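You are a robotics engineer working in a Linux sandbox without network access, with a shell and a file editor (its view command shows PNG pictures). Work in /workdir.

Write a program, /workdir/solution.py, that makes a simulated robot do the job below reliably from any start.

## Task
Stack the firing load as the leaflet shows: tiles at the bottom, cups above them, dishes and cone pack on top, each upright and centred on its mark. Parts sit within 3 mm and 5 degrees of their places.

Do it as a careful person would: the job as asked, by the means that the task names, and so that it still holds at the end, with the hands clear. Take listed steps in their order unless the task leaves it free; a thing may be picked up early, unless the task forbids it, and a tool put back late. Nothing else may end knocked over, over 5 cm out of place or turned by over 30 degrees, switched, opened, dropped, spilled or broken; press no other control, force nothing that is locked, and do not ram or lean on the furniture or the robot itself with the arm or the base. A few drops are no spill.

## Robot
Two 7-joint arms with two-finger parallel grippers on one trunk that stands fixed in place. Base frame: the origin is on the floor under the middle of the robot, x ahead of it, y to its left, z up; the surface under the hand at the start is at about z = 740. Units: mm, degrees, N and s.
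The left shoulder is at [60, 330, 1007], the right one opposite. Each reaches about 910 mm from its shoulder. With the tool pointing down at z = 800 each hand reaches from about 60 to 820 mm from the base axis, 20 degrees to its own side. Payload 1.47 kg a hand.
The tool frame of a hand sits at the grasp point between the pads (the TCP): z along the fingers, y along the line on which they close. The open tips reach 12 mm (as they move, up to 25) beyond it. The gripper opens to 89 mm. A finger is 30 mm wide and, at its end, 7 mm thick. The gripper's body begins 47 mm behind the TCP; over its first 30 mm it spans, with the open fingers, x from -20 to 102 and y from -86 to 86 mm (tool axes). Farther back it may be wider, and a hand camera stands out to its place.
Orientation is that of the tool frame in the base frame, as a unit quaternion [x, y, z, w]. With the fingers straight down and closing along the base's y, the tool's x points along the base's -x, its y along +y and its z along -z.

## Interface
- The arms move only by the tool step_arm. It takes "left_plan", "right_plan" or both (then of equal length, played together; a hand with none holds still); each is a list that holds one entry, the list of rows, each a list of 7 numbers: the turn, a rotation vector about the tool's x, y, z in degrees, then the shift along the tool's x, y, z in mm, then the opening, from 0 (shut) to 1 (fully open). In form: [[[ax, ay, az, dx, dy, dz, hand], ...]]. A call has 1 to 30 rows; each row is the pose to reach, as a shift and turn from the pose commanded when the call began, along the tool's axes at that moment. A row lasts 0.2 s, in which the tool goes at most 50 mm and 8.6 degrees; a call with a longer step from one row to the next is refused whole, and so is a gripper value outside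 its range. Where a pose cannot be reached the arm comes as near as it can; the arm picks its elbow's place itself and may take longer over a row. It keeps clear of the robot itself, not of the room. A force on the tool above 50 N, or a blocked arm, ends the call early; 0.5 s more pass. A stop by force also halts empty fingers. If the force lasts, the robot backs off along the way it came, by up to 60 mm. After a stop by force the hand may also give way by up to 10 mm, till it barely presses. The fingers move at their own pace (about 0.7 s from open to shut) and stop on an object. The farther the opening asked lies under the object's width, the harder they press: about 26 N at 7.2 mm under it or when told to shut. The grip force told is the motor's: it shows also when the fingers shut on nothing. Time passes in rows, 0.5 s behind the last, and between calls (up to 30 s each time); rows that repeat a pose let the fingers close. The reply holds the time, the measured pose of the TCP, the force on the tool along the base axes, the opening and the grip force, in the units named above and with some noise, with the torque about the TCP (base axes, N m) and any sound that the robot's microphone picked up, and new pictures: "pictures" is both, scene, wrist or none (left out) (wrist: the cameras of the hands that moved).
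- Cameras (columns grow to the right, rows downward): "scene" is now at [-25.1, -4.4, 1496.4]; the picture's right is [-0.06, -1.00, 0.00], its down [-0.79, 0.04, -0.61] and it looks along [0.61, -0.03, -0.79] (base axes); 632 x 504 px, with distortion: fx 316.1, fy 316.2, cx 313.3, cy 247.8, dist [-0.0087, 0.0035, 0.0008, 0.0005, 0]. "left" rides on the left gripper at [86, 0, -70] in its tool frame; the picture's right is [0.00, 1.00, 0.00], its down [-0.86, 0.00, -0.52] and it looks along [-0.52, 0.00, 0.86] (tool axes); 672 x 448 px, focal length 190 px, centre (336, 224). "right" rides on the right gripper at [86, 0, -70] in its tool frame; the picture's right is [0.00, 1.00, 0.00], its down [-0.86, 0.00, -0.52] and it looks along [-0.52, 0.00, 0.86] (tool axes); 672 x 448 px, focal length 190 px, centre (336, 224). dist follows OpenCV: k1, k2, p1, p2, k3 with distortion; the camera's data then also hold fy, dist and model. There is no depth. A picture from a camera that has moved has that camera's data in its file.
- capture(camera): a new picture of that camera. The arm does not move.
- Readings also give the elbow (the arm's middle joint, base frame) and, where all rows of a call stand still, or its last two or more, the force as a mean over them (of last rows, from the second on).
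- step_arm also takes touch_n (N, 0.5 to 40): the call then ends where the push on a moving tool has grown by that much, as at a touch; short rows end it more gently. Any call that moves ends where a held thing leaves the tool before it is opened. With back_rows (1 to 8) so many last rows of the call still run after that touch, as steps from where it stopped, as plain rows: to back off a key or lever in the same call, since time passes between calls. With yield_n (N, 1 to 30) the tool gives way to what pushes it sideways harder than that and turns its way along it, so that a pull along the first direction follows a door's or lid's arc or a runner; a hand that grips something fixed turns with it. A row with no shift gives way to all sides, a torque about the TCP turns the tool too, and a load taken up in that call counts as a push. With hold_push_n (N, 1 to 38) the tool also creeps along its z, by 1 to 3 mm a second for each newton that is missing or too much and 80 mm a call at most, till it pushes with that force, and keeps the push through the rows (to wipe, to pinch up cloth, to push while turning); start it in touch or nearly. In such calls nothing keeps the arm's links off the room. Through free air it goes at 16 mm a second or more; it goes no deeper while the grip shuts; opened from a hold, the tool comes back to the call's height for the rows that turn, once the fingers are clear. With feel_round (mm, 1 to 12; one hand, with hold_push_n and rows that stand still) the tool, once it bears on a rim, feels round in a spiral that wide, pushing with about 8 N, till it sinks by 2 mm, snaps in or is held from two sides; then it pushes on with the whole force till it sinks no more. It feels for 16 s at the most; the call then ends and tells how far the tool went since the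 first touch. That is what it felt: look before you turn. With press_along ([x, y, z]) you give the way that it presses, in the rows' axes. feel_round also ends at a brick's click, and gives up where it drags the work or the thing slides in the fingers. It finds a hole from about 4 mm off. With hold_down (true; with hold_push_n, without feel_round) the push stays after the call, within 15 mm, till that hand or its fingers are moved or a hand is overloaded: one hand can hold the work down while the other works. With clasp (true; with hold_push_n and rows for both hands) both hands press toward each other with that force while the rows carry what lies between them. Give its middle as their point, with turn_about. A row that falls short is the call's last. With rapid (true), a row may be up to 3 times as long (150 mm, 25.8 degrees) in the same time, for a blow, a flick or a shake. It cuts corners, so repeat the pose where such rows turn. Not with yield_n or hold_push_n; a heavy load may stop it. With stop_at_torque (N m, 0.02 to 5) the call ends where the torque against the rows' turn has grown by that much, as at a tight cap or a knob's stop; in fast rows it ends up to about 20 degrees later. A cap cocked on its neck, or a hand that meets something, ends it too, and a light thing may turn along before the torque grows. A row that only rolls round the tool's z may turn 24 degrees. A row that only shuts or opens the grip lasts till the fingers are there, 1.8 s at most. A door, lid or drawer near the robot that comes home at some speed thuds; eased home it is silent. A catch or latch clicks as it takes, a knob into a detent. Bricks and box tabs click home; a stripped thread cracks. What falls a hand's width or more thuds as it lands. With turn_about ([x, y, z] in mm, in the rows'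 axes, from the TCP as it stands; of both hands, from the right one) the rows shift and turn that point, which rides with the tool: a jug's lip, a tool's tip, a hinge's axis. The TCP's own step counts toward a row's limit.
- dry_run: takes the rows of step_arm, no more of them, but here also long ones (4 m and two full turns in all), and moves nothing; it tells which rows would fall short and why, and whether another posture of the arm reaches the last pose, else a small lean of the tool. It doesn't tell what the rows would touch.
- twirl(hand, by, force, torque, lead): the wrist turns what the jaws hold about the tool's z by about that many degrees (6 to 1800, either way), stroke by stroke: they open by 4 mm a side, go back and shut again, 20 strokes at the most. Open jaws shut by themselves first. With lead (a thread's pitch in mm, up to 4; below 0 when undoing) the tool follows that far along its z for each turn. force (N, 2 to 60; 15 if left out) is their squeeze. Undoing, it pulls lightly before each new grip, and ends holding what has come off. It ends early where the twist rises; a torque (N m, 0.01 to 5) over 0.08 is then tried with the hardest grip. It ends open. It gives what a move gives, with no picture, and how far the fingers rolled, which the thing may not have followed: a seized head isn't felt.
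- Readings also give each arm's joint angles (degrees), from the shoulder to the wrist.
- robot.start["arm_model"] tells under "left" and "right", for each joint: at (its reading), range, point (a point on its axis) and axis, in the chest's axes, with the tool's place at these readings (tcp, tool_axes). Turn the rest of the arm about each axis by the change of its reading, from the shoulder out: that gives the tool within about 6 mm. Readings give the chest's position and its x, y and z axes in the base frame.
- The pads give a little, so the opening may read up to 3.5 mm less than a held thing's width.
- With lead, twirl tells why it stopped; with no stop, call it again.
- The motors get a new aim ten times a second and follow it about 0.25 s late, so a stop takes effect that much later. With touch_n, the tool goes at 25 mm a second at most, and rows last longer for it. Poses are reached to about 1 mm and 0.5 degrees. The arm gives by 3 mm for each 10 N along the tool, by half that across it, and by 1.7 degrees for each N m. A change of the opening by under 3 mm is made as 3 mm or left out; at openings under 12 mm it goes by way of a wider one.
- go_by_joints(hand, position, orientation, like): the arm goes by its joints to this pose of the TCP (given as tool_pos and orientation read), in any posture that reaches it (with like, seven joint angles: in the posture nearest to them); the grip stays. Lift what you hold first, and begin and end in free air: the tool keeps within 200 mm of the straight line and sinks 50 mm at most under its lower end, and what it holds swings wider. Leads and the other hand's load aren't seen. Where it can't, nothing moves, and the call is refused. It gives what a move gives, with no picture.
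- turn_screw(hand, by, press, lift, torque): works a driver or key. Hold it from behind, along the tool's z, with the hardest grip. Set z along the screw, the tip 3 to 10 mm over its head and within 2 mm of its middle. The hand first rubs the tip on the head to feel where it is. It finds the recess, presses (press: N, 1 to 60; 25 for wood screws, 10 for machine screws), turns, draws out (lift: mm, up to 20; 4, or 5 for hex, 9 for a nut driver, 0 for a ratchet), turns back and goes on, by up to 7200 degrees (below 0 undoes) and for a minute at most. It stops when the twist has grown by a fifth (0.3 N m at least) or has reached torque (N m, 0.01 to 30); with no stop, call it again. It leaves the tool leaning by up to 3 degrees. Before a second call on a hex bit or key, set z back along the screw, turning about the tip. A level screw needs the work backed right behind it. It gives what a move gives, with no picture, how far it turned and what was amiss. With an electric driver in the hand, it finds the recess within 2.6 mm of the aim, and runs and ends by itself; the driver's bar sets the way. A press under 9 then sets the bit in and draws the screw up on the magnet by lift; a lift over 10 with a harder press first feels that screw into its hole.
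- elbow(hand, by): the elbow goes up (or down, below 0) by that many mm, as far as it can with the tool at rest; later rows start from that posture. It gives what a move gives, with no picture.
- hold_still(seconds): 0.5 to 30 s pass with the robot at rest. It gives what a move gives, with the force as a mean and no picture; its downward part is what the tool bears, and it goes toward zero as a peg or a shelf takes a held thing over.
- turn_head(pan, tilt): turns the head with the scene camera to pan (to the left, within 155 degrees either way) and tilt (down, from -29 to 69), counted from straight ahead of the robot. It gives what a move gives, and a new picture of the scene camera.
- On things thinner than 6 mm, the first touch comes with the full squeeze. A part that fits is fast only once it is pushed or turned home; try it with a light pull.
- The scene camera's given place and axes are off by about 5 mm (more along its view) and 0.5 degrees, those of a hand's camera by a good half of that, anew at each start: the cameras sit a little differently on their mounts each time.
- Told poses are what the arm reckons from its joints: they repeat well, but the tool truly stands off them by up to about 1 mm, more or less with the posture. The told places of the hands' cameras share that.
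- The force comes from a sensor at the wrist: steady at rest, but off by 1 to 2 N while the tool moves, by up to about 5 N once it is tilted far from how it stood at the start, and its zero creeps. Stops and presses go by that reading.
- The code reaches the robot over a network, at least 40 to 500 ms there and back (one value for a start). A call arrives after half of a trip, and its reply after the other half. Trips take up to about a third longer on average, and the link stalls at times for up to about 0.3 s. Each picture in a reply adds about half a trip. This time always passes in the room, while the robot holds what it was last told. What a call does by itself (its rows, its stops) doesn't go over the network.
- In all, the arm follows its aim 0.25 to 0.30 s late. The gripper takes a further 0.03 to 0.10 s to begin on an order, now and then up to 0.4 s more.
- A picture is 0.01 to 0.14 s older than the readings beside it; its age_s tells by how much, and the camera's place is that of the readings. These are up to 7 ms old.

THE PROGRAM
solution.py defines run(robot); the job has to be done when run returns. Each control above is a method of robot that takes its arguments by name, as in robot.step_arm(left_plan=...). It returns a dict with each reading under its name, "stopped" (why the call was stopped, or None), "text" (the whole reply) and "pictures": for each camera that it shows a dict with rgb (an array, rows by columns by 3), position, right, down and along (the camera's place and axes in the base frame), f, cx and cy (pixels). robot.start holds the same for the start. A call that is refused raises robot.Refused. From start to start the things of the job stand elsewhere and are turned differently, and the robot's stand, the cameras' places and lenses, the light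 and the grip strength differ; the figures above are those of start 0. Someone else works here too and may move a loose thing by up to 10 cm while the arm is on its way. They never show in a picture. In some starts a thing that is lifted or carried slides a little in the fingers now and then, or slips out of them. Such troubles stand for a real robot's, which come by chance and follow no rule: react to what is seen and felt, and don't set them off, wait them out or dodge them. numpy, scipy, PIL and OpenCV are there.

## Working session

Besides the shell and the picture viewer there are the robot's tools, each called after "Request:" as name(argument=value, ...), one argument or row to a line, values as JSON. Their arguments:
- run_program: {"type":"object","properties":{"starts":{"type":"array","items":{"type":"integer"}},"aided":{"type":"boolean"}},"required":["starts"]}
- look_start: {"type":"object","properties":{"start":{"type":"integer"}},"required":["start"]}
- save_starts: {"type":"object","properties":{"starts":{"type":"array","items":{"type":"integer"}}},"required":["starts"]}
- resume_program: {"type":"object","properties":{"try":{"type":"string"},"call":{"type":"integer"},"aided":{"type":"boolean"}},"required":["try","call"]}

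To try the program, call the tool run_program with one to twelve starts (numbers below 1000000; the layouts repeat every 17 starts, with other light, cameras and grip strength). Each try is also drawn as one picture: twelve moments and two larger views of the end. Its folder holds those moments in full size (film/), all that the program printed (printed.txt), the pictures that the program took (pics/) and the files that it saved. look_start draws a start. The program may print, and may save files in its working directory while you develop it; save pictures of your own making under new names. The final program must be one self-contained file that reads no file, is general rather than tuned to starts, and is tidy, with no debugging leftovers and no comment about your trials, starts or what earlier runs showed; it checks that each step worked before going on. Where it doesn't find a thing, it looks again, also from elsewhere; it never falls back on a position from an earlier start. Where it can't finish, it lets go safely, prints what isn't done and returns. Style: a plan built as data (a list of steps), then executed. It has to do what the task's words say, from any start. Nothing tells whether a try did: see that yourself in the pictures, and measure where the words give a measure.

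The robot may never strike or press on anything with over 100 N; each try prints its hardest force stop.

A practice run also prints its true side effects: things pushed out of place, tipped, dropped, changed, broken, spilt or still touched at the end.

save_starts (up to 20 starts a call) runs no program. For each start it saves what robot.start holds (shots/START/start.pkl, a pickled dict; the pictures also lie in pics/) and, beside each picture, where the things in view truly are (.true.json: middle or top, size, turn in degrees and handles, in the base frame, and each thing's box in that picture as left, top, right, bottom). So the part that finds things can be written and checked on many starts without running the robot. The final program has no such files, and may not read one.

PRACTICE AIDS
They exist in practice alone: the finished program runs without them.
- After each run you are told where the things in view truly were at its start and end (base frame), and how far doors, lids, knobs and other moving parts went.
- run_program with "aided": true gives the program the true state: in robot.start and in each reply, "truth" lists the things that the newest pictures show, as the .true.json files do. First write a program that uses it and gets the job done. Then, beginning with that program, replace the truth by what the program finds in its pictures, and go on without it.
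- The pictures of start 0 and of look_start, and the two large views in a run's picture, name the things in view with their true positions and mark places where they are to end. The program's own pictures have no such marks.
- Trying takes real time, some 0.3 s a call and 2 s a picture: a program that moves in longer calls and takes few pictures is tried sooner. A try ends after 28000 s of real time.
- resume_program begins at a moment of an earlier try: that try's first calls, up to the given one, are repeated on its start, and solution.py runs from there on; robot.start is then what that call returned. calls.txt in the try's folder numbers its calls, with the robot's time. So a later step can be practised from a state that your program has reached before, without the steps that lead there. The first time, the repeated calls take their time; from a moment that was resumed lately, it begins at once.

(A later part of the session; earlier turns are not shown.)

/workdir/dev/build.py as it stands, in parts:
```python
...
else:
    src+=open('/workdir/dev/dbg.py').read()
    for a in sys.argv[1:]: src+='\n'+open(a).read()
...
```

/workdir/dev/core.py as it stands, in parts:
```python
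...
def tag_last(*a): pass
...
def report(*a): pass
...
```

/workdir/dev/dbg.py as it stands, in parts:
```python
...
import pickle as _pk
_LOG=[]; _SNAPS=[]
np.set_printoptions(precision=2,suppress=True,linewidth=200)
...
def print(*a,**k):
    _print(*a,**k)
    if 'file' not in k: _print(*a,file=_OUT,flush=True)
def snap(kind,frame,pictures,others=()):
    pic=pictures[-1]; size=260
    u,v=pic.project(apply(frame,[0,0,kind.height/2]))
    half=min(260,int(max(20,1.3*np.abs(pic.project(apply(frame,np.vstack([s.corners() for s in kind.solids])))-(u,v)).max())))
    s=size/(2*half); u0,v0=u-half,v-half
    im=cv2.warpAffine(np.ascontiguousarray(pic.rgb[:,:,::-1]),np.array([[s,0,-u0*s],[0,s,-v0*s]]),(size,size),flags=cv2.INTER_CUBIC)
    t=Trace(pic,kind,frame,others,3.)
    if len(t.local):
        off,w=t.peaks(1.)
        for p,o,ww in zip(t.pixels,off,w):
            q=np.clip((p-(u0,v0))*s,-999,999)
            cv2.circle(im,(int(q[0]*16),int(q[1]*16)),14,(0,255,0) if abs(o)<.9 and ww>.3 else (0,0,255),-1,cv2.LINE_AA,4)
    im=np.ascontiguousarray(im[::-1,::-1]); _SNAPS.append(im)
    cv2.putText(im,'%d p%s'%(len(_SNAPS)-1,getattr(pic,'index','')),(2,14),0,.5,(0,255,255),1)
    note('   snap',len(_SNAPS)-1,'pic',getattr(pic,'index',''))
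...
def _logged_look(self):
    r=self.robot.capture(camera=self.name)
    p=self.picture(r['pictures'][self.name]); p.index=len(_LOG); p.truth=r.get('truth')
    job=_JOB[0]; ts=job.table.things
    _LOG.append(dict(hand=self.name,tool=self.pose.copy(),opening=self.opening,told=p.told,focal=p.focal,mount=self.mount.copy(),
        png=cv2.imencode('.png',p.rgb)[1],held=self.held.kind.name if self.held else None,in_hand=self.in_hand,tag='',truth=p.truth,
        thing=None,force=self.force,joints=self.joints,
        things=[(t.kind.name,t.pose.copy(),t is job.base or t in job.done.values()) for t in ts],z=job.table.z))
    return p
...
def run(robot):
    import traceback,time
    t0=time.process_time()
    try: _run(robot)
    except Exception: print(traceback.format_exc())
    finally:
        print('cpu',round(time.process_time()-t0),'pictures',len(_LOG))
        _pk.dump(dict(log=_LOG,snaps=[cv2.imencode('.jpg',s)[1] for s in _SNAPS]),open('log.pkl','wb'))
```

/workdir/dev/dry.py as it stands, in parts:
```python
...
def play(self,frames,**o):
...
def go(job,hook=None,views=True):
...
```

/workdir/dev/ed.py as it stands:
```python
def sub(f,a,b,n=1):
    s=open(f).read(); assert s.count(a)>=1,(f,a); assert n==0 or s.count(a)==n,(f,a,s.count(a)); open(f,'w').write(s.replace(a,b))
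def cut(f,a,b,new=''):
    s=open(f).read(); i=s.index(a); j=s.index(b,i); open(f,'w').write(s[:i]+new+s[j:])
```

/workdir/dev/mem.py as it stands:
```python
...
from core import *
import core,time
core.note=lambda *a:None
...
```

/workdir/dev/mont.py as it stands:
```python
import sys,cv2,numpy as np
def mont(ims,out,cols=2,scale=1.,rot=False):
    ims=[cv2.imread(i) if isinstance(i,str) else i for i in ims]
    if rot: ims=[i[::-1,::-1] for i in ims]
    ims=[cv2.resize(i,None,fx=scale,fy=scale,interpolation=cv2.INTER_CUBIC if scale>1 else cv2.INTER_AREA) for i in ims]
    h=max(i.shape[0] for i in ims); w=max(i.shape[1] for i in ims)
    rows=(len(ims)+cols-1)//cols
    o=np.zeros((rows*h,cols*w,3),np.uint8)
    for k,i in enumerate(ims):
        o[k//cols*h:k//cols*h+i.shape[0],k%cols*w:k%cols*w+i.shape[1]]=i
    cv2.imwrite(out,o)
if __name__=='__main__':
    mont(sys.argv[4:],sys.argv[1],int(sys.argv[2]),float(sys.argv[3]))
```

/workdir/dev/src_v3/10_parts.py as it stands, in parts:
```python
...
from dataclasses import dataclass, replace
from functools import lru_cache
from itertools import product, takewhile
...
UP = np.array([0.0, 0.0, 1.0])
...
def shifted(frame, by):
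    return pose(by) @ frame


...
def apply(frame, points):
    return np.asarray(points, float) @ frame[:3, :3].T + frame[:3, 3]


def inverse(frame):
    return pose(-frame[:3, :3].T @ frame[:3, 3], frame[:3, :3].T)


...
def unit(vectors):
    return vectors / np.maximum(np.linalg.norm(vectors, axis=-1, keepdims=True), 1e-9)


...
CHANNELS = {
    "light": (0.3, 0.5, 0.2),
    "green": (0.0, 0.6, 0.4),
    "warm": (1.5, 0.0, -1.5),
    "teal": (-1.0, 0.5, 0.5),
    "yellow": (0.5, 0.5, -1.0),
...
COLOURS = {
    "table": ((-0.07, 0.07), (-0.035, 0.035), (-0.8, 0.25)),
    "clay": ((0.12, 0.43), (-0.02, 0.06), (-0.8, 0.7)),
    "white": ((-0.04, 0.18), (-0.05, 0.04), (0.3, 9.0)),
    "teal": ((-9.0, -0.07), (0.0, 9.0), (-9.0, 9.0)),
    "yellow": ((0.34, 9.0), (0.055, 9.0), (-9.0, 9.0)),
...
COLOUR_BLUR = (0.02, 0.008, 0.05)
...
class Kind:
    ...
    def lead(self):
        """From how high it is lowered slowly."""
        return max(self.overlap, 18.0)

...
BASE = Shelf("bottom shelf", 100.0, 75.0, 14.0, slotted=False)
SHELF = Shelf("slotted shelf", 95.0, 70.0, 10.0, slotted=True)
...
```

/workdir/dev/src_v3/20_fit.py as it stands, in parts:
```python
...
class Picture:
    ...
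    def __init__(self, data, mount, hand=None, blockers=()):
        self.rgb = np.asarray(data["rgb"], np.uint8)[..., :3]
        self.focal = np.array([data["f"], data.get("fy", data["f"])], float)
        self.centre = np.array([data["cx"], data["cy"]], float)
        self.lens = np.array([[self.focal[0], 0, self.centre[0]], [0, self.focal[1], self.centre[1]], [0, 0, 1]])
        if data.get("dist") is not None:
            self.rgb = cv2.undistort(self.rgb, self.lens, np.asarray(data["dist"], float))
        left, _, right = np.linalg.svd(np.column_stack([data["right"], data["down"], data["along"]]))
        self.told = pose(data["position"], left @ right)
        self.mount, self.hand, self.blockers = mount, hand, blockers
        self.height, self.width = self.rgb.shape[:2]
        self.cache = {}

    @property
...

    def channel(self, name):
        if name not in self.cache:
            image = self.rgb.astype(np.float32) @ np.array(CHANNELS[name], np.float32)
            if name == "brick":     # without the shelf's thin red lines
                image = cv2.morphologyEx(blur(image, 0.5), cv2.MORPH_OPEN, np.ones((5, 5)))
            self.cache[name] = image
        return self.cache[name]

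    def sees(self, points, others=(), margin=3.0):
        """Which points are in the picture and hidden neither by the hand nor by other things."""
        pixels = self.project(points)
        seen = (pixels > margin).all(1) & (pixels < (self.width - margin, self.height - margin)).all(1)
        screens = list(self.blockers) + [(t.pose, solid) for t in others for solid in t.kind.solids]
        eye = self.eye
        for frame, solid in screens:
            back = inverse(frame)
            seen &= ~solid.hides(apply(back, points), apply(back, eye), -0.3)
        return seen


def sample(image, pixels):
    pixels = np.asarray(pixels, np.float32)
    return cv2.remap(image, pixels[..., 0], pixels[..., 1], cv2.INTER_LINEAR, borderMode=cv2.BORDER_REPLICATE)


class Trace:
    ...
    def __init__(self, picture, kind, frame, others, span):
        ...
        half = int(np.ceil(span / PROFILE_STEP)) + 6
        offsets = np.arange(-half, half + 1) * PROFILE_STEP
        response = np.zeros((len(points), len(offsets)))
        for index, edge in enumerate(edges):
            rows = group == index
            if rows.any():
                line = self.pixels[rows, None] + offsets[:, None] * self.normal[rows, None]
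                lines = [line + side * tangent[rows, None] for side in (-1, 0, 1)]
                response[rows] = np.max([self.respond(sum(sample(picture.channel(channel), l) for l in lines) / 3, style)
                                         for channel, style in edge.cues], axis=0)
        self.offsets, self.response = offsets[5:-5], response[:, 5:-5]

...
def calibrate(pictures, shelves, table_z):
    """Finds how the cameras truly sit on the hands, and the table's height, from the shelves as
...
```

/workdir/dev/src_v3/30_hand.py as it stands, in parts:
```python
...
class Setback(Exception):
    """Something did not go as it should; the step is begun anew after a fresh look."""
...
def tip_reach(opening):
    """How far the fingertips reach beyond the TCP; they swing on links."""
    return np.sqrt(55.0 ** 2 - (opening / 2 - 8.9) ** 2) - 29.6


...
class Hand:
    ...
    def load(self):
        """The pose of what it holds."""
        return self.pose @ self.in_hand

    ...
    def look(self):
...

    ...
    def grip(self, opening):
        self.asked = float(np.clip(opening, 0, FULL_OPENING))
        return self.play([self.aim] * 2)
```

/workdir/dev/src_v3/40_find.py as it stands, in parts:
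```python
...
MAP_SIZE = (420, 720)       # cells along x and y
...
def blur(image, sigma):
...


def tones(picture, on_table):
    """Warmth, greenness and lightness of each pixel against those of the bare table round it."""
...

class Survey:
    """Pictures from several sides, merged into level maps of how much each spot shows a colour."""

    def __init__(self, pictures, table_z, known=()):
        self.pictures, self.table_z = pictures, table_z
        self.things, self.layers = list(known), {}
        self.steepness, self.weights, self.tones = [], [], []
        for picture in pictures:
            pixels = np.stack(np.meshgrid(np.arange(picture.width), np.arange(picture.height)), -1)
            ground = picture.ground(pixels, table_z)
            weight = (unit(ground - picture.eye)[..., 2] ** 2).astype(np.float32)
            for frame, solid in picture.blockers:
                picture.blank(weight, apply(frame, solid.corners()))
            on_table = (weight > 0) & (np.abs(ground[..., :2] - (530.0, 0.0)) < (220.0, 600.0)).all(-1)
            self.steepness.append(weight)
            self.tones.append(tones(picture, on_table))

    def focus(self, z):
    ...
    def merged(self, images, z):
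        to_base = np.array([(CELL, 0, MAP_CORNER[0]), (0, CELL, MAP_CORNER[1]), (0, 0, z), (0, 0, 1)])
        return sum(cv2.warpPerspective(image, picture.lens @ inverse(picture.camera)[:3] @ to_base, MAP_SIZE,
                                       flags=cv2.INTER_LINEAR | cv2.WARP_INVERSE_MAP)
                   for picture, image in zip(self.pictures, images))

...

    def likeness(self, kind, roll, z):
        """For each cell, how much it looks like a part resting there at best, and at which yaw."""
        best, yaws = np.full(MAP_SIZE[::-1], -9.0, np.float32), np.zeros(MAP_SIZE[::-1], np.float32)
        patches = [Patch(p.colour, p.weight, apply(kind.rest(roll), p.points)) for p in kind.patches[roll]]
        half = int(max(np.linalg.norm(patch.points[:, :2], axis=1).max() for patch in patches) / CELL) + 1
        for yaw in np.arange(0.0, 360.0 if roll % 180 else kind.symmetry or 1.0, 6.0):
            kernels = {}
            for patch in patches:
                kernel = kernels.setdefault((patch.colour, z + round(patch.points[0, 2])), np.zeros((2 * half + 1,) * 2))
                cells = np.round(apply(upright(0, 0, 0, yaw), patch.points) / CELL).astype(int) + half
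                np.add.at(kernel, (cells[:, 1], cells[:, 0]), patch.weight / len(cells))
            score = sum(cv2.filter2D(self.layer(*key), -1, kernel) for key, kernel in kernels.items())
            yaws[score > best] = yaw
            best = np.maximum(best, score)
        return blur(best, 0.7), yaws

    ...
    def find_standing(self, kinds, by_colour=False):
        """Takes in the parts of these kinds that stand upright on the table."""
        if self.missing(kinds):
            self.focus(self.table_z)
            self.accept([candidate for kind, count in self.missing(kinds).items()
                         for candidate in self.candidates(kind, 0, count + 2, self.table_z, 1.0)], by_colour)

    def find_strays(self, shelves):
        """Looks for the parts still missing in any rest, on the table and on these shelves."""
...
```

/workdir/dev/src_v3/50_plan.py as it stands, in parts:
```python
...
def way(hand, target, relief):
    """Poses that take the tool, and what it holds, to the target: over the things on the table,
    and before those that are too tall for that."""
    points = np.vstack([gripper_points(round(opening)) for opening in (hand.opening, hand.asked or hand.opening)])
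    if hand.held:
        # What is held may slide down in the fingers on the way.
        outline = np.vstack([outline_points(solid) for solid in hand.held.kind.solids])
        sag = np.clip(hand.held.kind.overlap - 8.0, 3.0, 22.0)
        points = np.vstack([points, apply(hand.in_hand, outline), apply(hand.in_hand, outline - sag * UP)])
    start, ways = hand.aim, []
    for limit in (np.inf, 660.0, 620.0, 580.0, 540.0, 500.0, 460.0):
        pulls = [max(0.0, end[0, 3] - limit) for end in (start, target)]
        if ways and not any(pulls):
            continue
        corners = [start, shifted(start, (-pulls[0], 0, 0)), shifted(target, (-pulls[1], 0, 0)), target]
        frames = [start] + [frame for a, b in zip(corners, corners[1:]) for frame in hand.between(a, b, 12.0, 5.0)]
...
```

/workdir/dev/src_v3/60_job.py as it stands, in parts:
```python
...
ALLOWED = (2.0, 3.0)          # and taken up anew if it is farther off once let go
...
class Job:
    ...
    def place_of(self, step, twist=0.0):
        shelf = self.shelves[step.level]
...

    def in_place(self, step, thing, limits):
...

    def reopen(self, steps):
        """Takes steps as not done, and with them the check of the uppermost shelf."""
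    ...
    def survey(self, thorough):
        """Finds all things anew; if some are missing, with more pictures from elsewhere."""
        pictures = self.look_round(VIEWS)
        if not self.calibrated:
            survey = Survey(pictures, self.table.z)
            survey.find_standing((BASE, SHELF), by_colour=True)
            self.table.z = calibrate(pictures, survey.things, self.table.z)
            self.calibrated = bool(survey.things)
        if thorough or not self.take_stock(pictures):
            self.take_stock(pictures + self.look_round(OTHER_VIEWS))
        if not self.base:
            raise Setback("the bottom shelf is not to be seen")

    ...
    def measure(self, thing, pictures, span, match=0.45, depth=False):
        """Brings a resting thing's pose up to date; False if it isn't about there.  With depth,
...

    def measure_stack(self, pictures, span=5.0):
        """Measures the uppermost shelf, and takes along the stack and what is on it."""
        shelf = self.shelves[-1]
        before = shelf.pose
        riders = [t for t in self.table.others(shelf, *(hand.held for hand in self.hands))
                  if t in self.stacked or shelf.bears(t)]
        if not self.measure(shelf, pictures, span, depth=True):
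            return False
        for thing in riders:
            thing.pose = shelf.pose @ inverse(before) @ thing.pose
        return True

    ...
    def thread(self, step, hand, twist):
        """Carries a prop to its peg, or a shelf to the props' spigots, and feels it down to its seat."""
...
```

```bash
cd /workdir; sed -n 260,500p src/60_job.py
```

```text
        if len(self.table.things) < things:
            raise Setback("a part is gone from its place")
        if len(self.done) == steps:
            self.done[step] = None

    # Taking up and setting down

    def pick(self, thing, route):
        hand, kind = route.hand, thing.kind
        hover = hover_height(thing, thing.pose @ route.grip)

        def grip(height=0.0):
            return shifted(thing.pose @ route.grip, height * UP)

        self.make_room(hand)
        hand.asked = route.width + 2 * kind.room
        self.travel(hand, grip(hover))
        if not self.measure(thing, [hand.look()], 8.0, depth=True):
            raise Setback(f"the {kind.name} is not where it was")
        tag_last("hover", thing)  # DBG
        hand.go(grip(hover - HOVER / 2), speed=12.0)
        if not hand.move(grip(), speed=5.0, touch_n=4.0):
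            if hand.pose[2, 3] > grip(3.0)[2, 3]:
                hand.missed.append(grip())
                raise Setback(f"the fingers met something on the way down to the {kind.name}")
            hand.go(shifted(hand.aim, 1.5 * UP))
        if not self.measure(thing, [hand.look()], 4.0, 0.35, depth=True):
            raise Setback(f"the {kind.name} is not between the fingers")
        tag_last("round", thing)  # DBG
        if gap(hand.pose, grip()) > 1.2:
            hand.settle(grip(hand.pose[2, 3] - grip()[2, 3]), 0.8)
        hand.grip(0.0)
        note("gripped", hand.opening, hand.force, inverse(hand.pose)[:3] @ thing.pose[:, 3])  # DBG
        if abs(hand.opening - route.width) > 4.0:
            raise Setback(f"the fingers did not close on the {kind.name} as they should")
        thing.pose = centred(thing, hand.pose, route.grip)
        self.measure(thing, [hand.look()], 1.0, 0.35, depth=True)
        tag_last("gripped", thing)  # DBG
        hand.held, hand.held_width, hand.taken_from = thing, hand.opening, thing.pose
        hand.in_hand = inverse(hand.pose) @ thing.pose
        note("in hand", hand.in_hand[:3, 3])  # DBG
        hand.go(shifted(hand.aim, (15.0 + (kind.engages if self.base.bears(thing) else 0.0)) * UP), speed=8.0)

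    def check_hold(self, hand):
        """Takes a picture, and finds in it whether a held prop or shelf has slid in the fingers."""
        thing, picture = hand.held, hand.look()
        kind, frame, axes = thing.kind, hand.pose @ hand.in_hand, hand.pose[:3, :3]
        tag_last("hold", thing)  # DBG
        if kind is SHELF:
            twists = np.array([[*axes[:, 0], 0, 0, 0], [*axes[:, 2], 0, 0, 0], [0, 0, 0, *axes[:, 1]], [*axes[:, 1], 0, 0, 0]])
            found = fit(kind, frame, [picture], twists, (6.0, 7.0, 9.0))
            slid = np.abs(apply(found.pose, kind.corners()) - apply(frame, kind.corners())).max()
        else:
            fits = [fit(kind, shifted(frame, -sunk * UP), [picture], FREE[[2]], (6.0,)) for sunk in np.arange(0.0, kind.overlap, 9.0)]
            found = max(fits, key=lambda f: f.match - 0.003 * abs(f.pose[2, 3] - frame[2, 3]))
            slid = frame[2, 3] - found.pose[2, 3]
        note("hold", kind.name, found.pose[:3, 3] - frame[:3, 3], turn_between(frame, found.pose), found.match, found.seen, hand.opening, true_of(thing, picture, found.pose))  # DBG
        snap(kind, found.pose, [picture])  # DBG
        if not hand.holding or not found.good(0.35, 0.1):
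            raise Setback(f"the {kind.name} has shifted in the fingers or left them")
        if slid > 1.5:
            hand.in_hand = inverse(hand.pose) @ found.pose
            print("slid", kind.name, (found.pose[:3, 3] - frame[:3, 3]).round(1), turn_between(frame, found.pose).round(1))  # DBG
        thing.pose = hand.load
        true_hold(hand, picture)  # DBG
        return picture

    def lower(self, hand, seat):
        """Goes straight down till what the hand holds bears; False if it then seems too high."""
        for force in (3.0, 7.0):
            beyond = shifted(hand.aim, (seat[2, 3] - hand.load[2, 3] - 8.0) * UP)
            if hand.move(beyond, speed=1.2, touch_n=force) or not hand.holding:
                raise Setback(f"the {hand.held.kind.name} did not come to stand")
            note("down", force, hand.load[:3, 3] - seat[:3, 3], hand.force)  # DBG
            hand.held.pose = hand.load
            if hand.load[2, 3] - seat[2, 3] <= SEATED:
                return True
        return False

    def let_go(self, hand):
        """Opens the fingers and lifts them clear."""
        thing = hand.held
        thing.pose = hand.load
        hand.grip(hand.held_width + 2 * thing.kind.room + 1.0)
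        hand.held = None
        hand.go(shifted(hand.aim, hover_height(thing, hand.aim) * UP), speed=12.0)

    def put_down(self, hand, target):
        """Sets what the hand holds on a free spot."""
        self.travel(hand, hand.bringing(target, hand.held.kind.lead))
        self.lower(hand, target)
        self.let_go(hand)

    def empty_hands(self):
        """After a setback: puts back what a hand still holds, and lifts the fingers clear."""
        for hand in self.hands:
            if hand.holding:
                hand.go(shifted(hand.aim, 25.0 * UP), speed=8.0)
                self.put_down(hand, hand.taken_from)
            elif hand.pose[2, 3] < self.table.z + 180.0:
                hand.held = None
                hand.grip(hand.asked or hand.opening + 16.0)
                hand.move(shifted(hand.aim, 60.0 * UP), speed=12.0)
            hand.held = None

    # Bringing a part within easy reach

    def set_upright(self, thing):
        """Gives a fallen thing a quarter turn toward upright, or else lays it where that can be done."""
        kind, relief = thing.kind, Relief(self.table, [thing])
        for roll in (90 if thing.roll == 180 else 0, thing.roll):
            yaws = np.arange(0.0, 360.0, 30.0) if roll == 0 else (240.0, 270.0, 300.0)
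            spots = [spot for spot in free_spots(kind, relief, yaws, roll) if 430 < spot[0, 3] < 570]
            spots = sorted(spots, key=lambda spot: gap(spot, thing.pose))[:60 * len(yaws):5]
            for route in turning_routes(self.hands, thing, roll, spots, relief)[:60:3]:
                self.make_room(route.hand)
                tools = [frame @ route.grip for frame in (thing.pose, route.target)]
                if route.hand.reaches(*(shifted(tool, height * UP) for tool in tools for height in (60.0, 0.0, 60.0))):
                    return self.shift(thing, route)
        raise Setback(f"no hand can set the {kind.name} upright")

    def shift(self, thing, route):
        print("SHIFT", thing.kind.name, thing.roll, thing.pose[:3, 3], route.target[:3, 3], route.hand.name, round(route.cost, 1), [round(180 - tilt_of(f @ route.grip)) for f in (thing.pose, route.target)])  # DBG
        self.pick(thing, route)
        target = route.target @ upright(0, 0, 0, route.twist)
        self.put_down(route.hand, target)
        thing.pose = shifted(target, (self.table.z - apply(target, thing.kind.corners())[:, 2].min()) * UP)
        if not self.measure(thing, [route.hand.look()], 8.0):
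            raise Setback(f"the {thing.kind.name} is not where it was put")

    # One step

    def place(self, step):
        """Brings a part to its place, or else one move nearer to that."""
        kind, target = step.kind, self.place_of(step)
        loose = [thing for thing in self.table.others(*self.stacked) if thing.kind is kind]
        if len(loose) < sum(getattr(later, "kind", None) is kind for later in PLAN if later not in self.done):
            raise Setback(f"a {kind.name} is not to be seen")
        loose = [thing for thing in loose if self.base.bears(thing)] or loose
        fallen = [thing for thing in loose if thing.roll]
        if fallen:
            return self.set_upright(fallen[0])
        routes = {thing: best_route(self.hands, thing, target, Relief(self.table, [thing])) for thing in loose}
        thing = min(loose, key=lambda t: routes[t].cost + (gap(t.pose, target) if self.base.bears(t) else 0.0))
        route, hand = routes[thing], routes[thing].hand
        if route.cost > AWKWARD:
            relay = relay_route(self.hands, thing, target, Relief(self.table, [thing]))
            if relay.cost + 2.0 < route.cost:
                return self.shift(thing, relay)
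        if not np.isfinite(route.cost):
            raise Setback(f"no hand can bring the {kind.name} to its place")
        note("=====", step.words, hand.name, route.cost, 180 - tilt_of(route.grip), tool_yaw(route.grip), route.twist)  # DBG

        if kind is SHELF:
            # The shelf will hide the props, so they are sighted beforehand, in the same posture.
            self.make_room(hand)
            self.sight_stack(self.look_from(hand, shifted(target @ route.grip, 45.0 * UP)))
        self.pick(thing, route)
        (self.thread if kind.engages else self.centre)(step, hand, route.twist)
        self.let_go(hand)
        thing.pose = self.place_of(step, route.twist)
        picture = hand.look()
        tag_last("after", thing)  # DBG
        if kind is not SHELF:
            self.sight_stack(picture)
        if not self.measure(thing, [picture], 4.0, 0.7 if kind is SHELF else 0.5):
            raise Setback(f"the {kind.name} does not stand where it was put")
        report(self, step, thing, picture)  # DBG
        if kind is SHELF:
            thing.pose = self.place_of(step)
            self.done[step] = thing
            self.sight_stack(picture)
        elif self.in_place(step, thing, ALLOWED):
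            self.done[step] = thing

    def thread(self, step, hand, twist):
        """Carries a prop to its peg, or a shelf to the props' spigots, and feels it down to its seat."""
        kind = step.kind

        def tool(height, aside=(0.0, 0.0)):
            return hand.bringing(shifted(self.place_of(step, twist), (*aside, 0.0)), kind.engages + height)

        def sight():
            picture = self.check_hold(hand)
            if kind is not SHELF:
                self.sight_stack(picture)

        self.travel(hand, tool(kind.lead))
        sight()
        hand.move(tool(5.0), speed=5.0, touch_n=8.0)
        for aside in FEELERS:
            sight()
            hand.settle(tool(2.5, aside))
            if self.lower(hand, self.place_of(step)):
                return
            self.check_hold(hand)
            if hand.load[2, 3] - self.place_of(step)[2, 3] <= SEATED:
                return
            print("again", step.words)  # DBG
            hand.go(shifted(hand.aim, (tool(3.0)[2, 3] - hand.aim[2, 3]) * UP), speed=8.0)
        raise Setback(f"the {kind.name} does not go down to its seat")

    def centre(self, step, hand, twist):
        """Carries a piece to its mark and sets it down by touch; anew while it is seen to be off."""
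        thing = hand.held
        self.travel(hand, hand.bringing(self.place_of(step, twist), thing.kind.lead))
        thing.pose = hand.load
        self.sight_stack(hand.look())
        for count in range(3):
            if count:
                hand.go(shifted(hand.aim, 3.0 * UP), speed=8.0)
            hand.settle(hand.bringing(self.place_of(step, twist), 3.0 if count else thing.kind.lead))
            self.lower(hand, self.place_of(step))
            sunk = hand.load[2, 3] - self.place_of(step)[2, 3]
            if sunk > SEATED: print("slid", thing.kind.name, round(sunk, 1))  # DBG
            picture = hand.look()
            tag_last("down", thing)  # DBG
            self.sight_stack(picture)
            thing.pose = upright(*hand.load[:2, 3], self.place_of(step)[2, 3], yaw_of(hand.load))
            if not self.measure(thing, [picture], 2.5) and sunk > SEATED:
                raise Setback(f"the {thing.kind.name} does not go down to the shelf")
            hand.in_hand = inverse(hand.pose) @ thing.pose
            if self.in_place(step, thing, AIMED):
                return


def centred(thing, tool, grip):
    """A thing's pose once the fingers have closed on it, which centres it and squares it up."""
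    local = inverse(tool) @ thing.pose
    squared = pose(local[:3, 3], inverse(grip)[:3, :3]) if thing.kind.symmetry or thing.roll % 180 else local
    return tool @ shifted(squared, (0.0, -apply(squared, thing.kind.solids[0].high / 2 * UP)[1], 0.0))


def run(robot):
    job = Job(robot)
    left = job.carry_out(PLAN)
    job.withdraw()
    print("Not done: " + "; ".join(step.words for step in left) + "." if left else "The firing load is stacked.")
```

```bash
cd /workdir; cat > /tmp/e1.py <<'EOF'
import sys; sys.path.insert(0,'dev')
from ed import *
P,F,H,D,L,J=['src/%s.py'%n for n in ('10_parts','20_fit','30_hand','40_find','50_plan','60_job')]
# lead
sub(P,'''        """From how high it is lowered slowly."""
        return max(self.overlap, 18.0)''','''        """From how high it is lowered slowly."""
        return max(self.height - self.tip_height - 3.0, 18.0)''')
sub(L,"sag = np.clip(hand.held.kind.overlap - 8.0, 3.0, 22.0)","sag = hand.held.kind.lead - 14.0")
# memory
sub(F,'''        self.cache = {}
''','')
cut(F,"    def channel(self, name):","    def sees(",'''    @cached_property
    def bricks(self):
        """The brick channel, without the shelf's thin red lines."""
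        image = self.rgb.astype(np.float32) @ np.array(CHANNELS["brick"], np.float32)
        return cv2.morphologyEx(blur(image, 0.5), cv2.MORPH_OPEN, np.ones((5, 5)))

    def read(self, channel, pixels):
        return sample(self.bricks, pixels) if channel == "brick" else sample(self.rgb, pixels) @ CHANNELS[channel]

''')
sub(F,"sum(sample(picture.channel(channel), l) for l in lines) / 3","sum(picture.read(channel, l) for l in lines) / 3")
sub(P,"from functools import lru_cache","from functools import cached_property, lru_cache")
sub(J,'''            survey = Survey(pictures, self.table.z)
            survey.find_standing((BASE, SHELF), by_colour=True)
            self.table.z = calibrate(pictures, survey.things, self.table.z)
            self.calibrated = bool(survey.things)
''','''            shelves = Survey(pictures, self.table.z).find_standing((BASE, SHELF), by_colour=True)
            self.table.z = calibrate(pictures, shelves, self.table.z)
            self.calibrated = bool(shelves)
''')
sub(D,'''        """Takes in the parts of these kinds that stand upright on the table."""''','''        """Takes in the parts of these kinds that stand upright on the table; gives all found so far."""''')
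sub(D,'''self.table_z, 1.0)], by_colour)
''','''self.table_z, 1.0)], by_colour)
        return self.things
''')
# step done first
cut(J,'''        thing.pose = self.place_of(step, route.twist)
        picture = hand.look()''',"    def thread(",'''        thing.pose = self.place_of(step, route.twist)
        picture = hand.look()
        tag_last("after", thing)  # DBG
        # If this picture leaves a doubt, the look from all sides that follows settles it.
        self.done[step] = thing
        if not self.measure_stack([picture], match=0.7 if kind is SHELF else 0.45) or not self.measure(thing, [picture], 4.0, 0.5):
            raise Setback(f"the {kind.name} is not clearly seen where it was put")
        report(self, step, thing, picture)  # DBG
        if not self.in_place(step, thing, ALLOWED):
            self.reopen([step])

''')
sub(J,"def measure_stack(self, pictures, span=5.0):","def measure_stack(self, pictures, span=5.0, match=0.45):")
sub(J,"if not self.measure(shelf, pictures, span, depth=True):","if not self.measure(shelf, pictures, span, match, depth=True):")
sub(J,'''        for hand in self.hands:
            if hand.holding:
                hand.go(shifted(hand.aim, 25.0 * UP), speed=8.0)
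''','''        for hand in self.hands:
            if hand.held:
                hand.renew_hold()
            if hand.holding:
                hand.go(shifted(hand.aim, 25.0 * UP), speed=8.0)
''')
sub(H,'''        return self.play([self.aim] * 2)
''','''        return self.play([self.aim] * 2)

    def renew_hold(self):
        """Reads the grip anew.  A part that has slid down may still hang by its thin upper end."""
        self.grip(0.0)
        if not self.holding and self.opening > 3.0:
            tips = apply(self.pose, tip_reach(self.opening) * UP)[2]
            shoulder = apply(self.load, self.held.kind.solids[0].high * UP)[2]
            self.in_hand = inverse(self.pose) @ shifted(self.load, (tips - shoulder) * UP)
            self.held_width = self.opening
''')
EOF
python3 /tmp/e1.py; cat dev/mem.py; cat dev/core.py; cat dev/stock.py; cat dev/dry.py
```

```text
import sys,resource; sys.path.insert(0,'/workdir/dev')
from core import *
import core,time
core.note=lambda *a:None
print('imports',rss())
P,H=load_some('runs/011_start4',range(12)); import gc; gc.collect()
print('loaded',rss()); t0=time.process_time()
S=Survey(P,740.); print('survey',rss(),time.process_time()-t0)
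S.find_standing((BASE,SHELF),True); print('shelves',rss(),time.process_time()-t0)
z=calibrate(P,S.things,740.); print('calib',rss(),time.process_time()-t0)
S2=Survey(P,z)
for g in ((BASE,SHELF),(CUP,DISH,TILE,CONES),(TALL_PROP,SHORT_PROP)): S2.find_standing(g); print('find',rss(),time.process_time()-t0)
S2.surroundings(); print('end',rss(),time.process_time()-t0)
import glob,sys,os
_ns=globals()
for _f in sorted(glob.glob('/workdir/src/*.py')):
    exec(compile(open(_f).read(),_f,'exec'),_ns)
import pickle
sys.path.insert(0,'/workdir/dev')
from mont import mont
def overlay(pic,kind,frame,others=(),half=None,size=396,flip=True):
    u,v=pic.project(apply(frame,[0,0,kind.height/2]))
    if half is None: half=int(max(20,1.25*np.abs(pic.project(apply(frame,np.vstack([s.corners() for s in kind.solids])))-(u,v)).max()))
    half=min(half,300)
    s=size/(2*half); u0,v0=u-half,v-half
    M=np.array([[s,0,-u0*s],[0,s,-v0*s]])
    im=cv2.warpAffine(np.ascontiguousarray(pic.rgb[:,:,::-1]),M,(size,size),flags=cv2.INTER_CUBIC)
    t=Trace(pic,kind,frame,others,3.)
    if len(t.local):
        off,w=t.peaks(1.)
        for p,o,ww in zip(t.pixels,off,w):
            q=(p-(u0,v0))*s
            cv2.circle(im,(int(q[0]*16),int(q[1]*16)),20,(0,255,0) if abs(o)<.9 and ww>.4 else (0,0,255),-1,cv2.LINE_AA,4)
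    return np.ascontiguousarray(im[::-1,::-1]) if flip else im
import json
KINDS={'bottom kiln shelf':BASE,'slotted kiln shelf':SHELF,'short kiln prop':SHORT_PROP,'tall kiln prop':TALL_PROP,'unfired pink tile':TILE,'unfired teal cup':CUP,'unfired yellow dish':DISH,'cone pack':CONES}
def true_things(s):
    from lay import truth
    return [Thing(KINDS[t['name']],upright(t['centre'][0],t['centre'][1],740,t['yaw'])) for t in truth(s)]
class FakeRobot:
    class Refused(Exception): pass
    def __init__(s,start): s.start=start
def start_pics(s):
    d=pickle.load(open(f'/workdir/shots/{s}/start.pkl','rb')); r=FakeRobot(d)
    return [Hand(r,h).picture(d['pictures'][h]) for h in('left','right')]+[Picture(d['pictures']['scene'],np.zeros(6))]
SHOTS=sorted(int(x) for x in os.listdir('/workdir/shots'))
np.set_printoptions(precision=2,suppress=True,linewidth=200)
def note(*a): print(*[('%.2f'%x if isinstance(x,(float,np.floating)) else x) for x in a],flush=True)
def snap(*a,**k): pass
def tag(p,*a): return p
def tag_last(*a): pass
def tag_all(*a): pass
def true_of(*a): return ''
def check_stock(*a): pass
def true_hold(*a): pass
def report(*a): pass
BYNAME={k.name:k for k in KIT}
def load_log(run):
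    d=pickle.load(open(run+'/log.pkl','rb')); r=FakeRobot(pickle.load(open('/workdir/shots/0/start.pkl','rb')))
    H={h:Hand(r,h) for h in('left','right')}; out=[]
    for i,e in enumerate(d['log']):
        h=H[e['hand']]; h.pose,h.opening=e['tool'],e['opening']; T=e['told']
        p=h.picture(dict(rgb=cv2.imdecode(e['png'],1),f=e['focal'][0],cx=336,cy=224,position=T[:3,3],right=T[:3,0],down=T[:3,1],along=T[:3,2]))
        p.entry=e; p.index=i; p.things=[Thing(BYNAME[n],P) for n,P,s in e['things']]; out.append(p); h.mount[:]=e['mount']
    return out,H
def load_some(run,idx,calibrated=False):
    d=pickle.load(open(run+'/log.pkl','rb')); r=FakeRobot(pickle.load(open('/workdir/shots/0/start.pkl','rb')))
    H={h:Hand(r,h) for h in('left','right')}; out=[]
    for i in idx:
        e=d['log'][i]
        h=H[e['hand']]; h.pose,h.opening=e['tool'],e['opening']; T=e['told']
        p=h.picture(dict(rgb=cv2.imdecode(e['png'],1),f=e['focal'][0],cx=336,cy=224,position=T[:3,3],right=T[:3,0],down=T[:3,1],along=T[:3,2]))
        p.entry=e; p.index=i; p.truth=e.get('truth'); p.things=[Thing(BYNAME[n],P) for n,P,s in e['things']]; out.append(p)
        if calibrated: h.mount[:]=e['mount']
    return out,H
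def survey_runs():
    return sorted(glob.glob('/workdir/runs/010_*')+glob.glob('/workdir/runs/011_*'),key=lambda r:int(r.split('start')[-1]))
# usage: stock.py RUN first last   -- Job.take_stock on logged survey pictures
import sys; sys.path.insert(0,'/workdir/dev')
from core import *
import core,time
cv2.setNumThreads(1)
run,a,b=sys.argv[1],int(sys.argv[2]),int(sys.argv[3])
if '-q' in sys.argv: core.note=lambda *a:None
P,H=load_some(run,range(a,b+1),True)
e=P[0].entry
LOG=pickle.load(open(run+'/log.pkl','rb'))['log']
for x in LOG: H[x['hand']].mount[:]=x['mount']
e['z']=LOG[-1]['z']
job=Job(FakeRobot(pickle.load(open('/workdir/shots/0/start.pkl','rb'))))
job.table.z=e['z']
st=[Thing(BYNAME[n],Pp) for n,Pp,s in e['things'] if s]
job.base=next((t for t in st if t.kind is BASE),None)
st=[t for t in st if t is not job.base]
for step in PLAN:
    if not st: break
    if isinstance(step,Review): job.done[step]=None; continue
    pl=job.place_of(step)
    c=[t for t in st if t.kind is step.kind and np.linalg.norm(t.pose[:3,3]-pl[:3,3])<6]
    if c: job.done[step]=c[0]; st.remove(c[0])
print('done',len(job.done),'left over',st)
t0=time.process_time()
print('complete',job.take_stock(P),'%.0fs'%(time.process_time()-t0),'done',len(job.done))
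HALF={BASE:10,SHELF:5,SHORT_PROP:21,TALL_PROP:36,TILE:4.2,CUP:22,DISH:10,CONES:18}
truth=[]
for p in P[::-1]:
    for t in p.truth or []:
        if t['name'] in KINDS and not any(np.linalg.norm(np.subtract(t['centre'],o['centre']))<5 for o in truth): truth.append(t)
for t in job.table.things:
    c=apply(t.pose,[0,0,HALF[t.kind]])
    ts=[x for x in truth if KINDS[x['name']] is t.kind]
    x=min(ts,key=lambda x:np.linalg.norm(x['centre']-c)) if ts else None
    print('%-14s'%t.kind.name,'S' if t in job.stacked else ' ',t.roll,c,'%.0f'%yaw_of(t.pose),'| d',(x['centre']-c,x['yaw'],x['tilt']) if x else '')
import sys; sys.path.insert(0,'/workdir/dev')
from core import *
import core,time
L=[]
core.note=lambda *a:L.append(a)
def play(self,frames,**o):
    ok=True
    if 'touch_n' in o and self.held and o['touch_n']<8: frames=[shifted(frames[-1],8*UP)]; ok=False
    self.pose=self.aim=frames[-1]; self.stopped=None
    self.opening=self.asked if self.asked>0 else W[0]
    sp=min(self.spare_reach(f) for f in frames)
    if sp<0: print('   REACH',self.name,round(sp),frames[-1][:3,3])
    if self.held: H.append(max((f@self.in_hand)[2,3] for f in frames)-740)
    return ok
W=[0];H=[]
Hand.play=play; Hand.look=lambda s:None; Hand.cramped=False; Hand.reaches=lambda *a:True
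Job.measure=lambda *a,**k:True
Job.check_hold=lambda *a:None
Job.confirm=lambda *a:[]
_pick=Job.pick
def pick(self,thing,route):
    W[0]=route.width; H.clear(); _pick(self,thing,route)
Job.pick=pick
def make(s):
    d=pickle.load(open('/workdir/dev/table%02d.pkl'%s,'rb'))
    job=Job(FakeRobot(pickle.load(open('/workdir/shots/0/start.pkl','rb'))))
    T=job.table; T.z,T.top,T.bulk=d['z'],d['top'],d['bulk']; T.things=[Thing(BYNAME[n],P) for n,P in d['things']]
    job.base=next(t for t in T.things if t.kind is BASE)
    for h in job.hands: h.pose=h.aim=job.station(h,*PARKED)
    return job
def go(job,hook=None,views=True):
    out=[]; n=0
    try:
        while len(job.done)<len(PLAN):
            n+=1
            if n>40: raise Setback('endless')
            step=next(x for x in PLAN if x not in job.done); L.clear()
            if hook: hook(job,step)
            job.place(step) if isinstance(step,Place) else job.review(step)
            for a in L:
                if a[0]=='=====': out.append('%s%.1f/%d/h%d'%(a[2][0],a[3],a[4],max(H)))
            if views and step.words.startswith('the check'): job.look_round(VIEWS); job.look_round(OTHER_VIEWS)
    except Setback as e: print('SETBACK',step.words,e)
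    return out
if __name__=='__main__':
  for s in [int(a) for a in sys.argv[1:]]:
    t0=time.process_time(); out=go(make(s))
    print(s,'%.0fs'%(time.process_time()-t0),*out)
```

```bash
cd /workdir; cat > /tmp/e2.py <<'EOF'
import sys; sys.path.insert(0,'dev')
from ed import *
P,F,H,D,L,J=['src/%s.py'%n for n in ('10_parts','20_fit','30_hand','40_find','50_plan','60_job')]
sub(D,'''class Survey:
''','''def share(tone, colour):
    """How surely each pixel shows the colour, from 0 to 255."""
    low, high = np.array(COLOURS[colour], np.float32).T
    inside = np.clip(np.minimum(tone - low, high - tone) / (4 * np.array(COLOUR_BLUR, np.float32)) + 0.5, 0, 1)
    return np.uint8(255.4 * inside[..., 0] * inside[..., 1] * inside[..., 2])


class Survey:
''')
sub(D,"self.steepness, self.weights, self.tones = [], [], []","self.steepness, self.weights, self.shares = [], [], []")
sub(D,"weight = (unit(ground - picture.eye)[..., 2] ** 2).astype(np.float32)","weight = np.uint8(np.ceil(255 * unit(ground - picture.eye)[..., 2] ** 2))")
sub(D,'''            self.steepness.append(weight)
            self.tones.append(tones(picture, on_table))
''','''            tone = tones(picture, on_table)
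            self.steepness.append(weight)
            self.shares.append({colour: share(tone, colour) for colour in COLOURS})
''')
cut(D,"        return sum(cv2.warpPerspective(","    def likeness(",'''        total = np.zeros(MAP_SIZE[::-1], np.float32)
        for picture, image in zip(self.pictures, images):
            total += cv2.warpPerspective(image, picture.lens @ inverse(picture.camera)[:3] @ to_base, MAP_SIZE,
                                         flags=cv2.INTER_LINEAR | cv2.WARP_INVERSE_MAP)
        return total / 255

    def layer(self, colour, z):
        if (colour, z) not in self.layers:
            shown = (cv2.multiply(w, shares[colour], scale=1 / 255) for w, shares in zip(self.weights, self.shares))
            self.layers[colour, z] = self.merged(shown, z) / (self.merged(self.weights, z) + 0.05)
        return self.layers[colour, z]

''')
sub(J,'''def run(robot):
''','''def run(robot):
    cv2.setNumThreads(1)
''')
sub('dev/dbg.py',"png=cv2.imencode('.png',p.rgb)[1],","call=_CALLS[0],")
sub('dev/dbg.py',"_LOG=[]; _SNAPS=[]","_LOG=[]; _SNAPS=[]; _CALLS=[0]")
EOF
python3 /tmp/e2.py; ls runs/017_start50/ runs/017_start50/pics | head -30; head -20 runs/017_start50/calls.txt | cut -c1-200; OMP_NUM_THREADS=1 python3 dev/mem.py; cat dev/det.py
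```

```text
runs/017_start50/:
calls.txt
film
film.png
log.pkl
notes.txt
pics
printed.txt
solution.py

runs/017_start50/pics:
000_left.json
000_left.png
000_right.json
000_right.png
000_scene.json
000_scene.png
005_left.json
005_left.png
008_left.json
008_left.png
011_left.json
011_left.png
014_left.json
014_left.png
018_left.json
018_left.png
021_left.json
021_left.png
025_right.json
1 4.7 s go_by_joints
2 8.9 s go_by_joints
3 11.7 s step_arm
4 11.9 s capture
5 16.3 s step_arm
6 16.6 s capture
7 22.2 s step_arm
8 22.4 s capture
9 27.6 s step_arm
10 27.9 s capture
11 34.9 s step_arm
12 36.7 s step_arm
13 36.9 s capture
14 43.3 s step_arm
15 43.5 s capture
16 49.1 s step_arm
17 51.9 s step_arm
18 52.2 s capture
19 56.6 s step_arm
20 56.8 s capture
imports [81, 81]
loaded [101, 101]
survey [186, 155] 1.366249639
shelves [211, 172] 12.13891656
calib [211, 178] 13.570020869999999
find [259, 225] 26.588964808
find [259, 228] 30.830547037000002
find [259, 228] 32.547315617
end [259, 229] 33.547226302
import sys; sys.path.insert(0,'/workdir/dev')
from core import *
import core,time,collections
cv2.setNumThreads(1)
log=[]
core.note=lambda *a:log.append(a)
runs=survey_runs()
if len(sys.argv)>1: runs=runs[int(sys.argv[1])::int(sys.argv[2])]
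for run in runs:
    P,H=load_some(run,range(12)); s=int(run.split('start')[-1]); T=true_things(s%17)
    t0=time.process_time(); log.clear()
    S=Survey(P,740.); S.find_standing((BASE,SHELF),True)
    z=calibrate(P,S.things,740.)
    S=Survey(P,z)
    for g in ((BASE,SHELF),(CUP,DISH,TILE,CONES),(TALL_PROP,SHORT_PROP)): S.find_standing(g)
    n=len(S.things)
    S.find_strays([t for t in S.things if isinstance(t.kind,Shelf)])
    top,B=S.surroundings()
    err=[]
    for f in S.things:
        t=min((t for t in T if t.kind is f.kind),key=lambda t:gap(t.pose,f.pose))
        err.append((gap(t.pose,f.pose),abs(wrap(yaw_of(t.pose)-yaw_of(f.pose),f.kind.symmetry)) if f.kind.symmetry else 0))
    print('==',s,'z %.1f'%z,n,len(S.things),'%.1fs'%(time.process_time()-t0),'worst',np.max(err,0))
    out=[]
    for k in KIT:
        tr=[];fa=[]
        for a in log:
            if a[0]=='  candidate' and a[1]==k.name:
                d=min(np.linalg.norm(t.pose[:2,3]-a[3][:2]) for t in T if t.kind is k)
                (tr if d<9 else fa).append((round(a[2],2),round(a[5],2)))
        out.append('%s %s/%s'%(k.name[:5],min(tr,key=sum) if tr else None,max(fa,key=sum) if fa else ''))
    print('   ',*out)
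    pickle.dump(dict(z=z,things=[(t.kind.name,t.pose) for t in S.things],top=top,bulk=B),open('/workdir/dev/table%02d.pkl'%s,'wb'))
    im=cv2.applyColorMap(np.clip(B*1.5,0,255).astype(np.uint8),cv2.COLORMAP_JET); im[top]=(80,80,80)
    for t in S.things: cv2.polylines(im,[cv2.convexHull(to_cells(apply(t.pose,t.kind.solids[0].corners())).astype(np.int32))],True,(255,255,255))
    cv2.imwrite('dev/bulk%02d.png'%s,im.transpose(1,0,2)[::-1,::-1])
```

```bash
cd /workdir; python3 - <<'EOF'
import pickle,glob,cv2,numpy as np
run='runs/017_start50'
d=pickle.load(open(run+'/log.pkl','rb'))['log']
f=sorted(x for x in glob.glob(run+'/pics/*.png') if '/000_' not in x)
print(len(d),len(f))
for i in (0,30,len(d)-1):
    a=cv2.imdecode(d[i]['png'],1); b=cv2.imread(f[i])[:,:,::-1]; print(f[i],d[i]['hand'],np.abs(a.astype(int)-b).max())
EOF
python3 - <<'EOF'
import sys; sys.path.insert(0,'/workdir/dev')
from ed import *
f='/workdir/dev/core.py'
sub(f,"cv2.imdecode(e['png'],1)","_rgb(run,i,e)",0)
sub(f,"def load_log(run):","""def _rgb(run,i,e):
    if 'png' in e: return cv2.imdecode(e['png'],1)
    fs=sorted((x for x in glob.glob(run+'/pics/*.png') if '/000_' not in x),key=lambda x:int(os.path.basename(x).split('_')[0]))
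    return np.ascontiguousarray(cv2.imread(fs[i])[:,:,::-1])
def load_log(run):""")
sub('/workdir/dev/dbg.py',"call=_CALLS[0],","")
sub('/workdir/dev/dbg.py',"; _CALLS=[0]","")
sub('/workdir/dev/dbg.py',"im=np.ascontiguousarray(im[::-1,::-1]); _SNAPS.append(im)\n    cv2.putText(im,'%d p%s'%(len(_SNAPS)-1,getattr(pic,'index','')),(2,14),0,.5,(0,255,255),1)","im=np.ascontiguousarray(im[::-1,::-1])\n    cv2.putText(im,'%d p%s'%(len(_SNAPS),getattr(pic,'index','')),(2,14),0,.5,(0,255,255),1); _SNAPS.append(cv2.imencode('.jpg',im)[1])")
sub('/workdir/dev/dbg.py',"snaps=[cv2.imencode('.jpg',s)[1] for s in _SNAPS]","snaps=_SNAPS")
EOF
cat dev/snaps.py; du -sh runs; df -h /workdir | tail -1
```

```text
229 229
runs/017_start50/pics/005_left.png left 0
runs/017_start50/pics/117_left.png left 0
runs/017_start50/pics/654_right.png right 0
import sys,pickle,cv2; sys.path.insert(0,'/workdir/dev')
from mont import mont
d=pickle.load(open(sys.argv[1]+'/log.pkl','rb'))
ims=[]
for a in sys.argv[2:]:
    if a[0]=='p': ims.append(cv2.imdecode(d['log'][int(a[1:])]['png'],1)[::-1,::-1,::-1])
    elif '-' in a: ims+=[cv2.imdecode(s,1) for s in d['snaps'][int(a.split('-')[0]):int(a.split('-')[1])+1]]
    else: ims.append(cv2.imdecode(d['snaps'][int(a)],1))
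mont(ims,'/workdir/dev/a.png',min(len(ims),2 if sys.argv[2][0]=='p' else 6),1)
3.7G	runs
/dev/vda        252G  5.2G   76G   7% /
```

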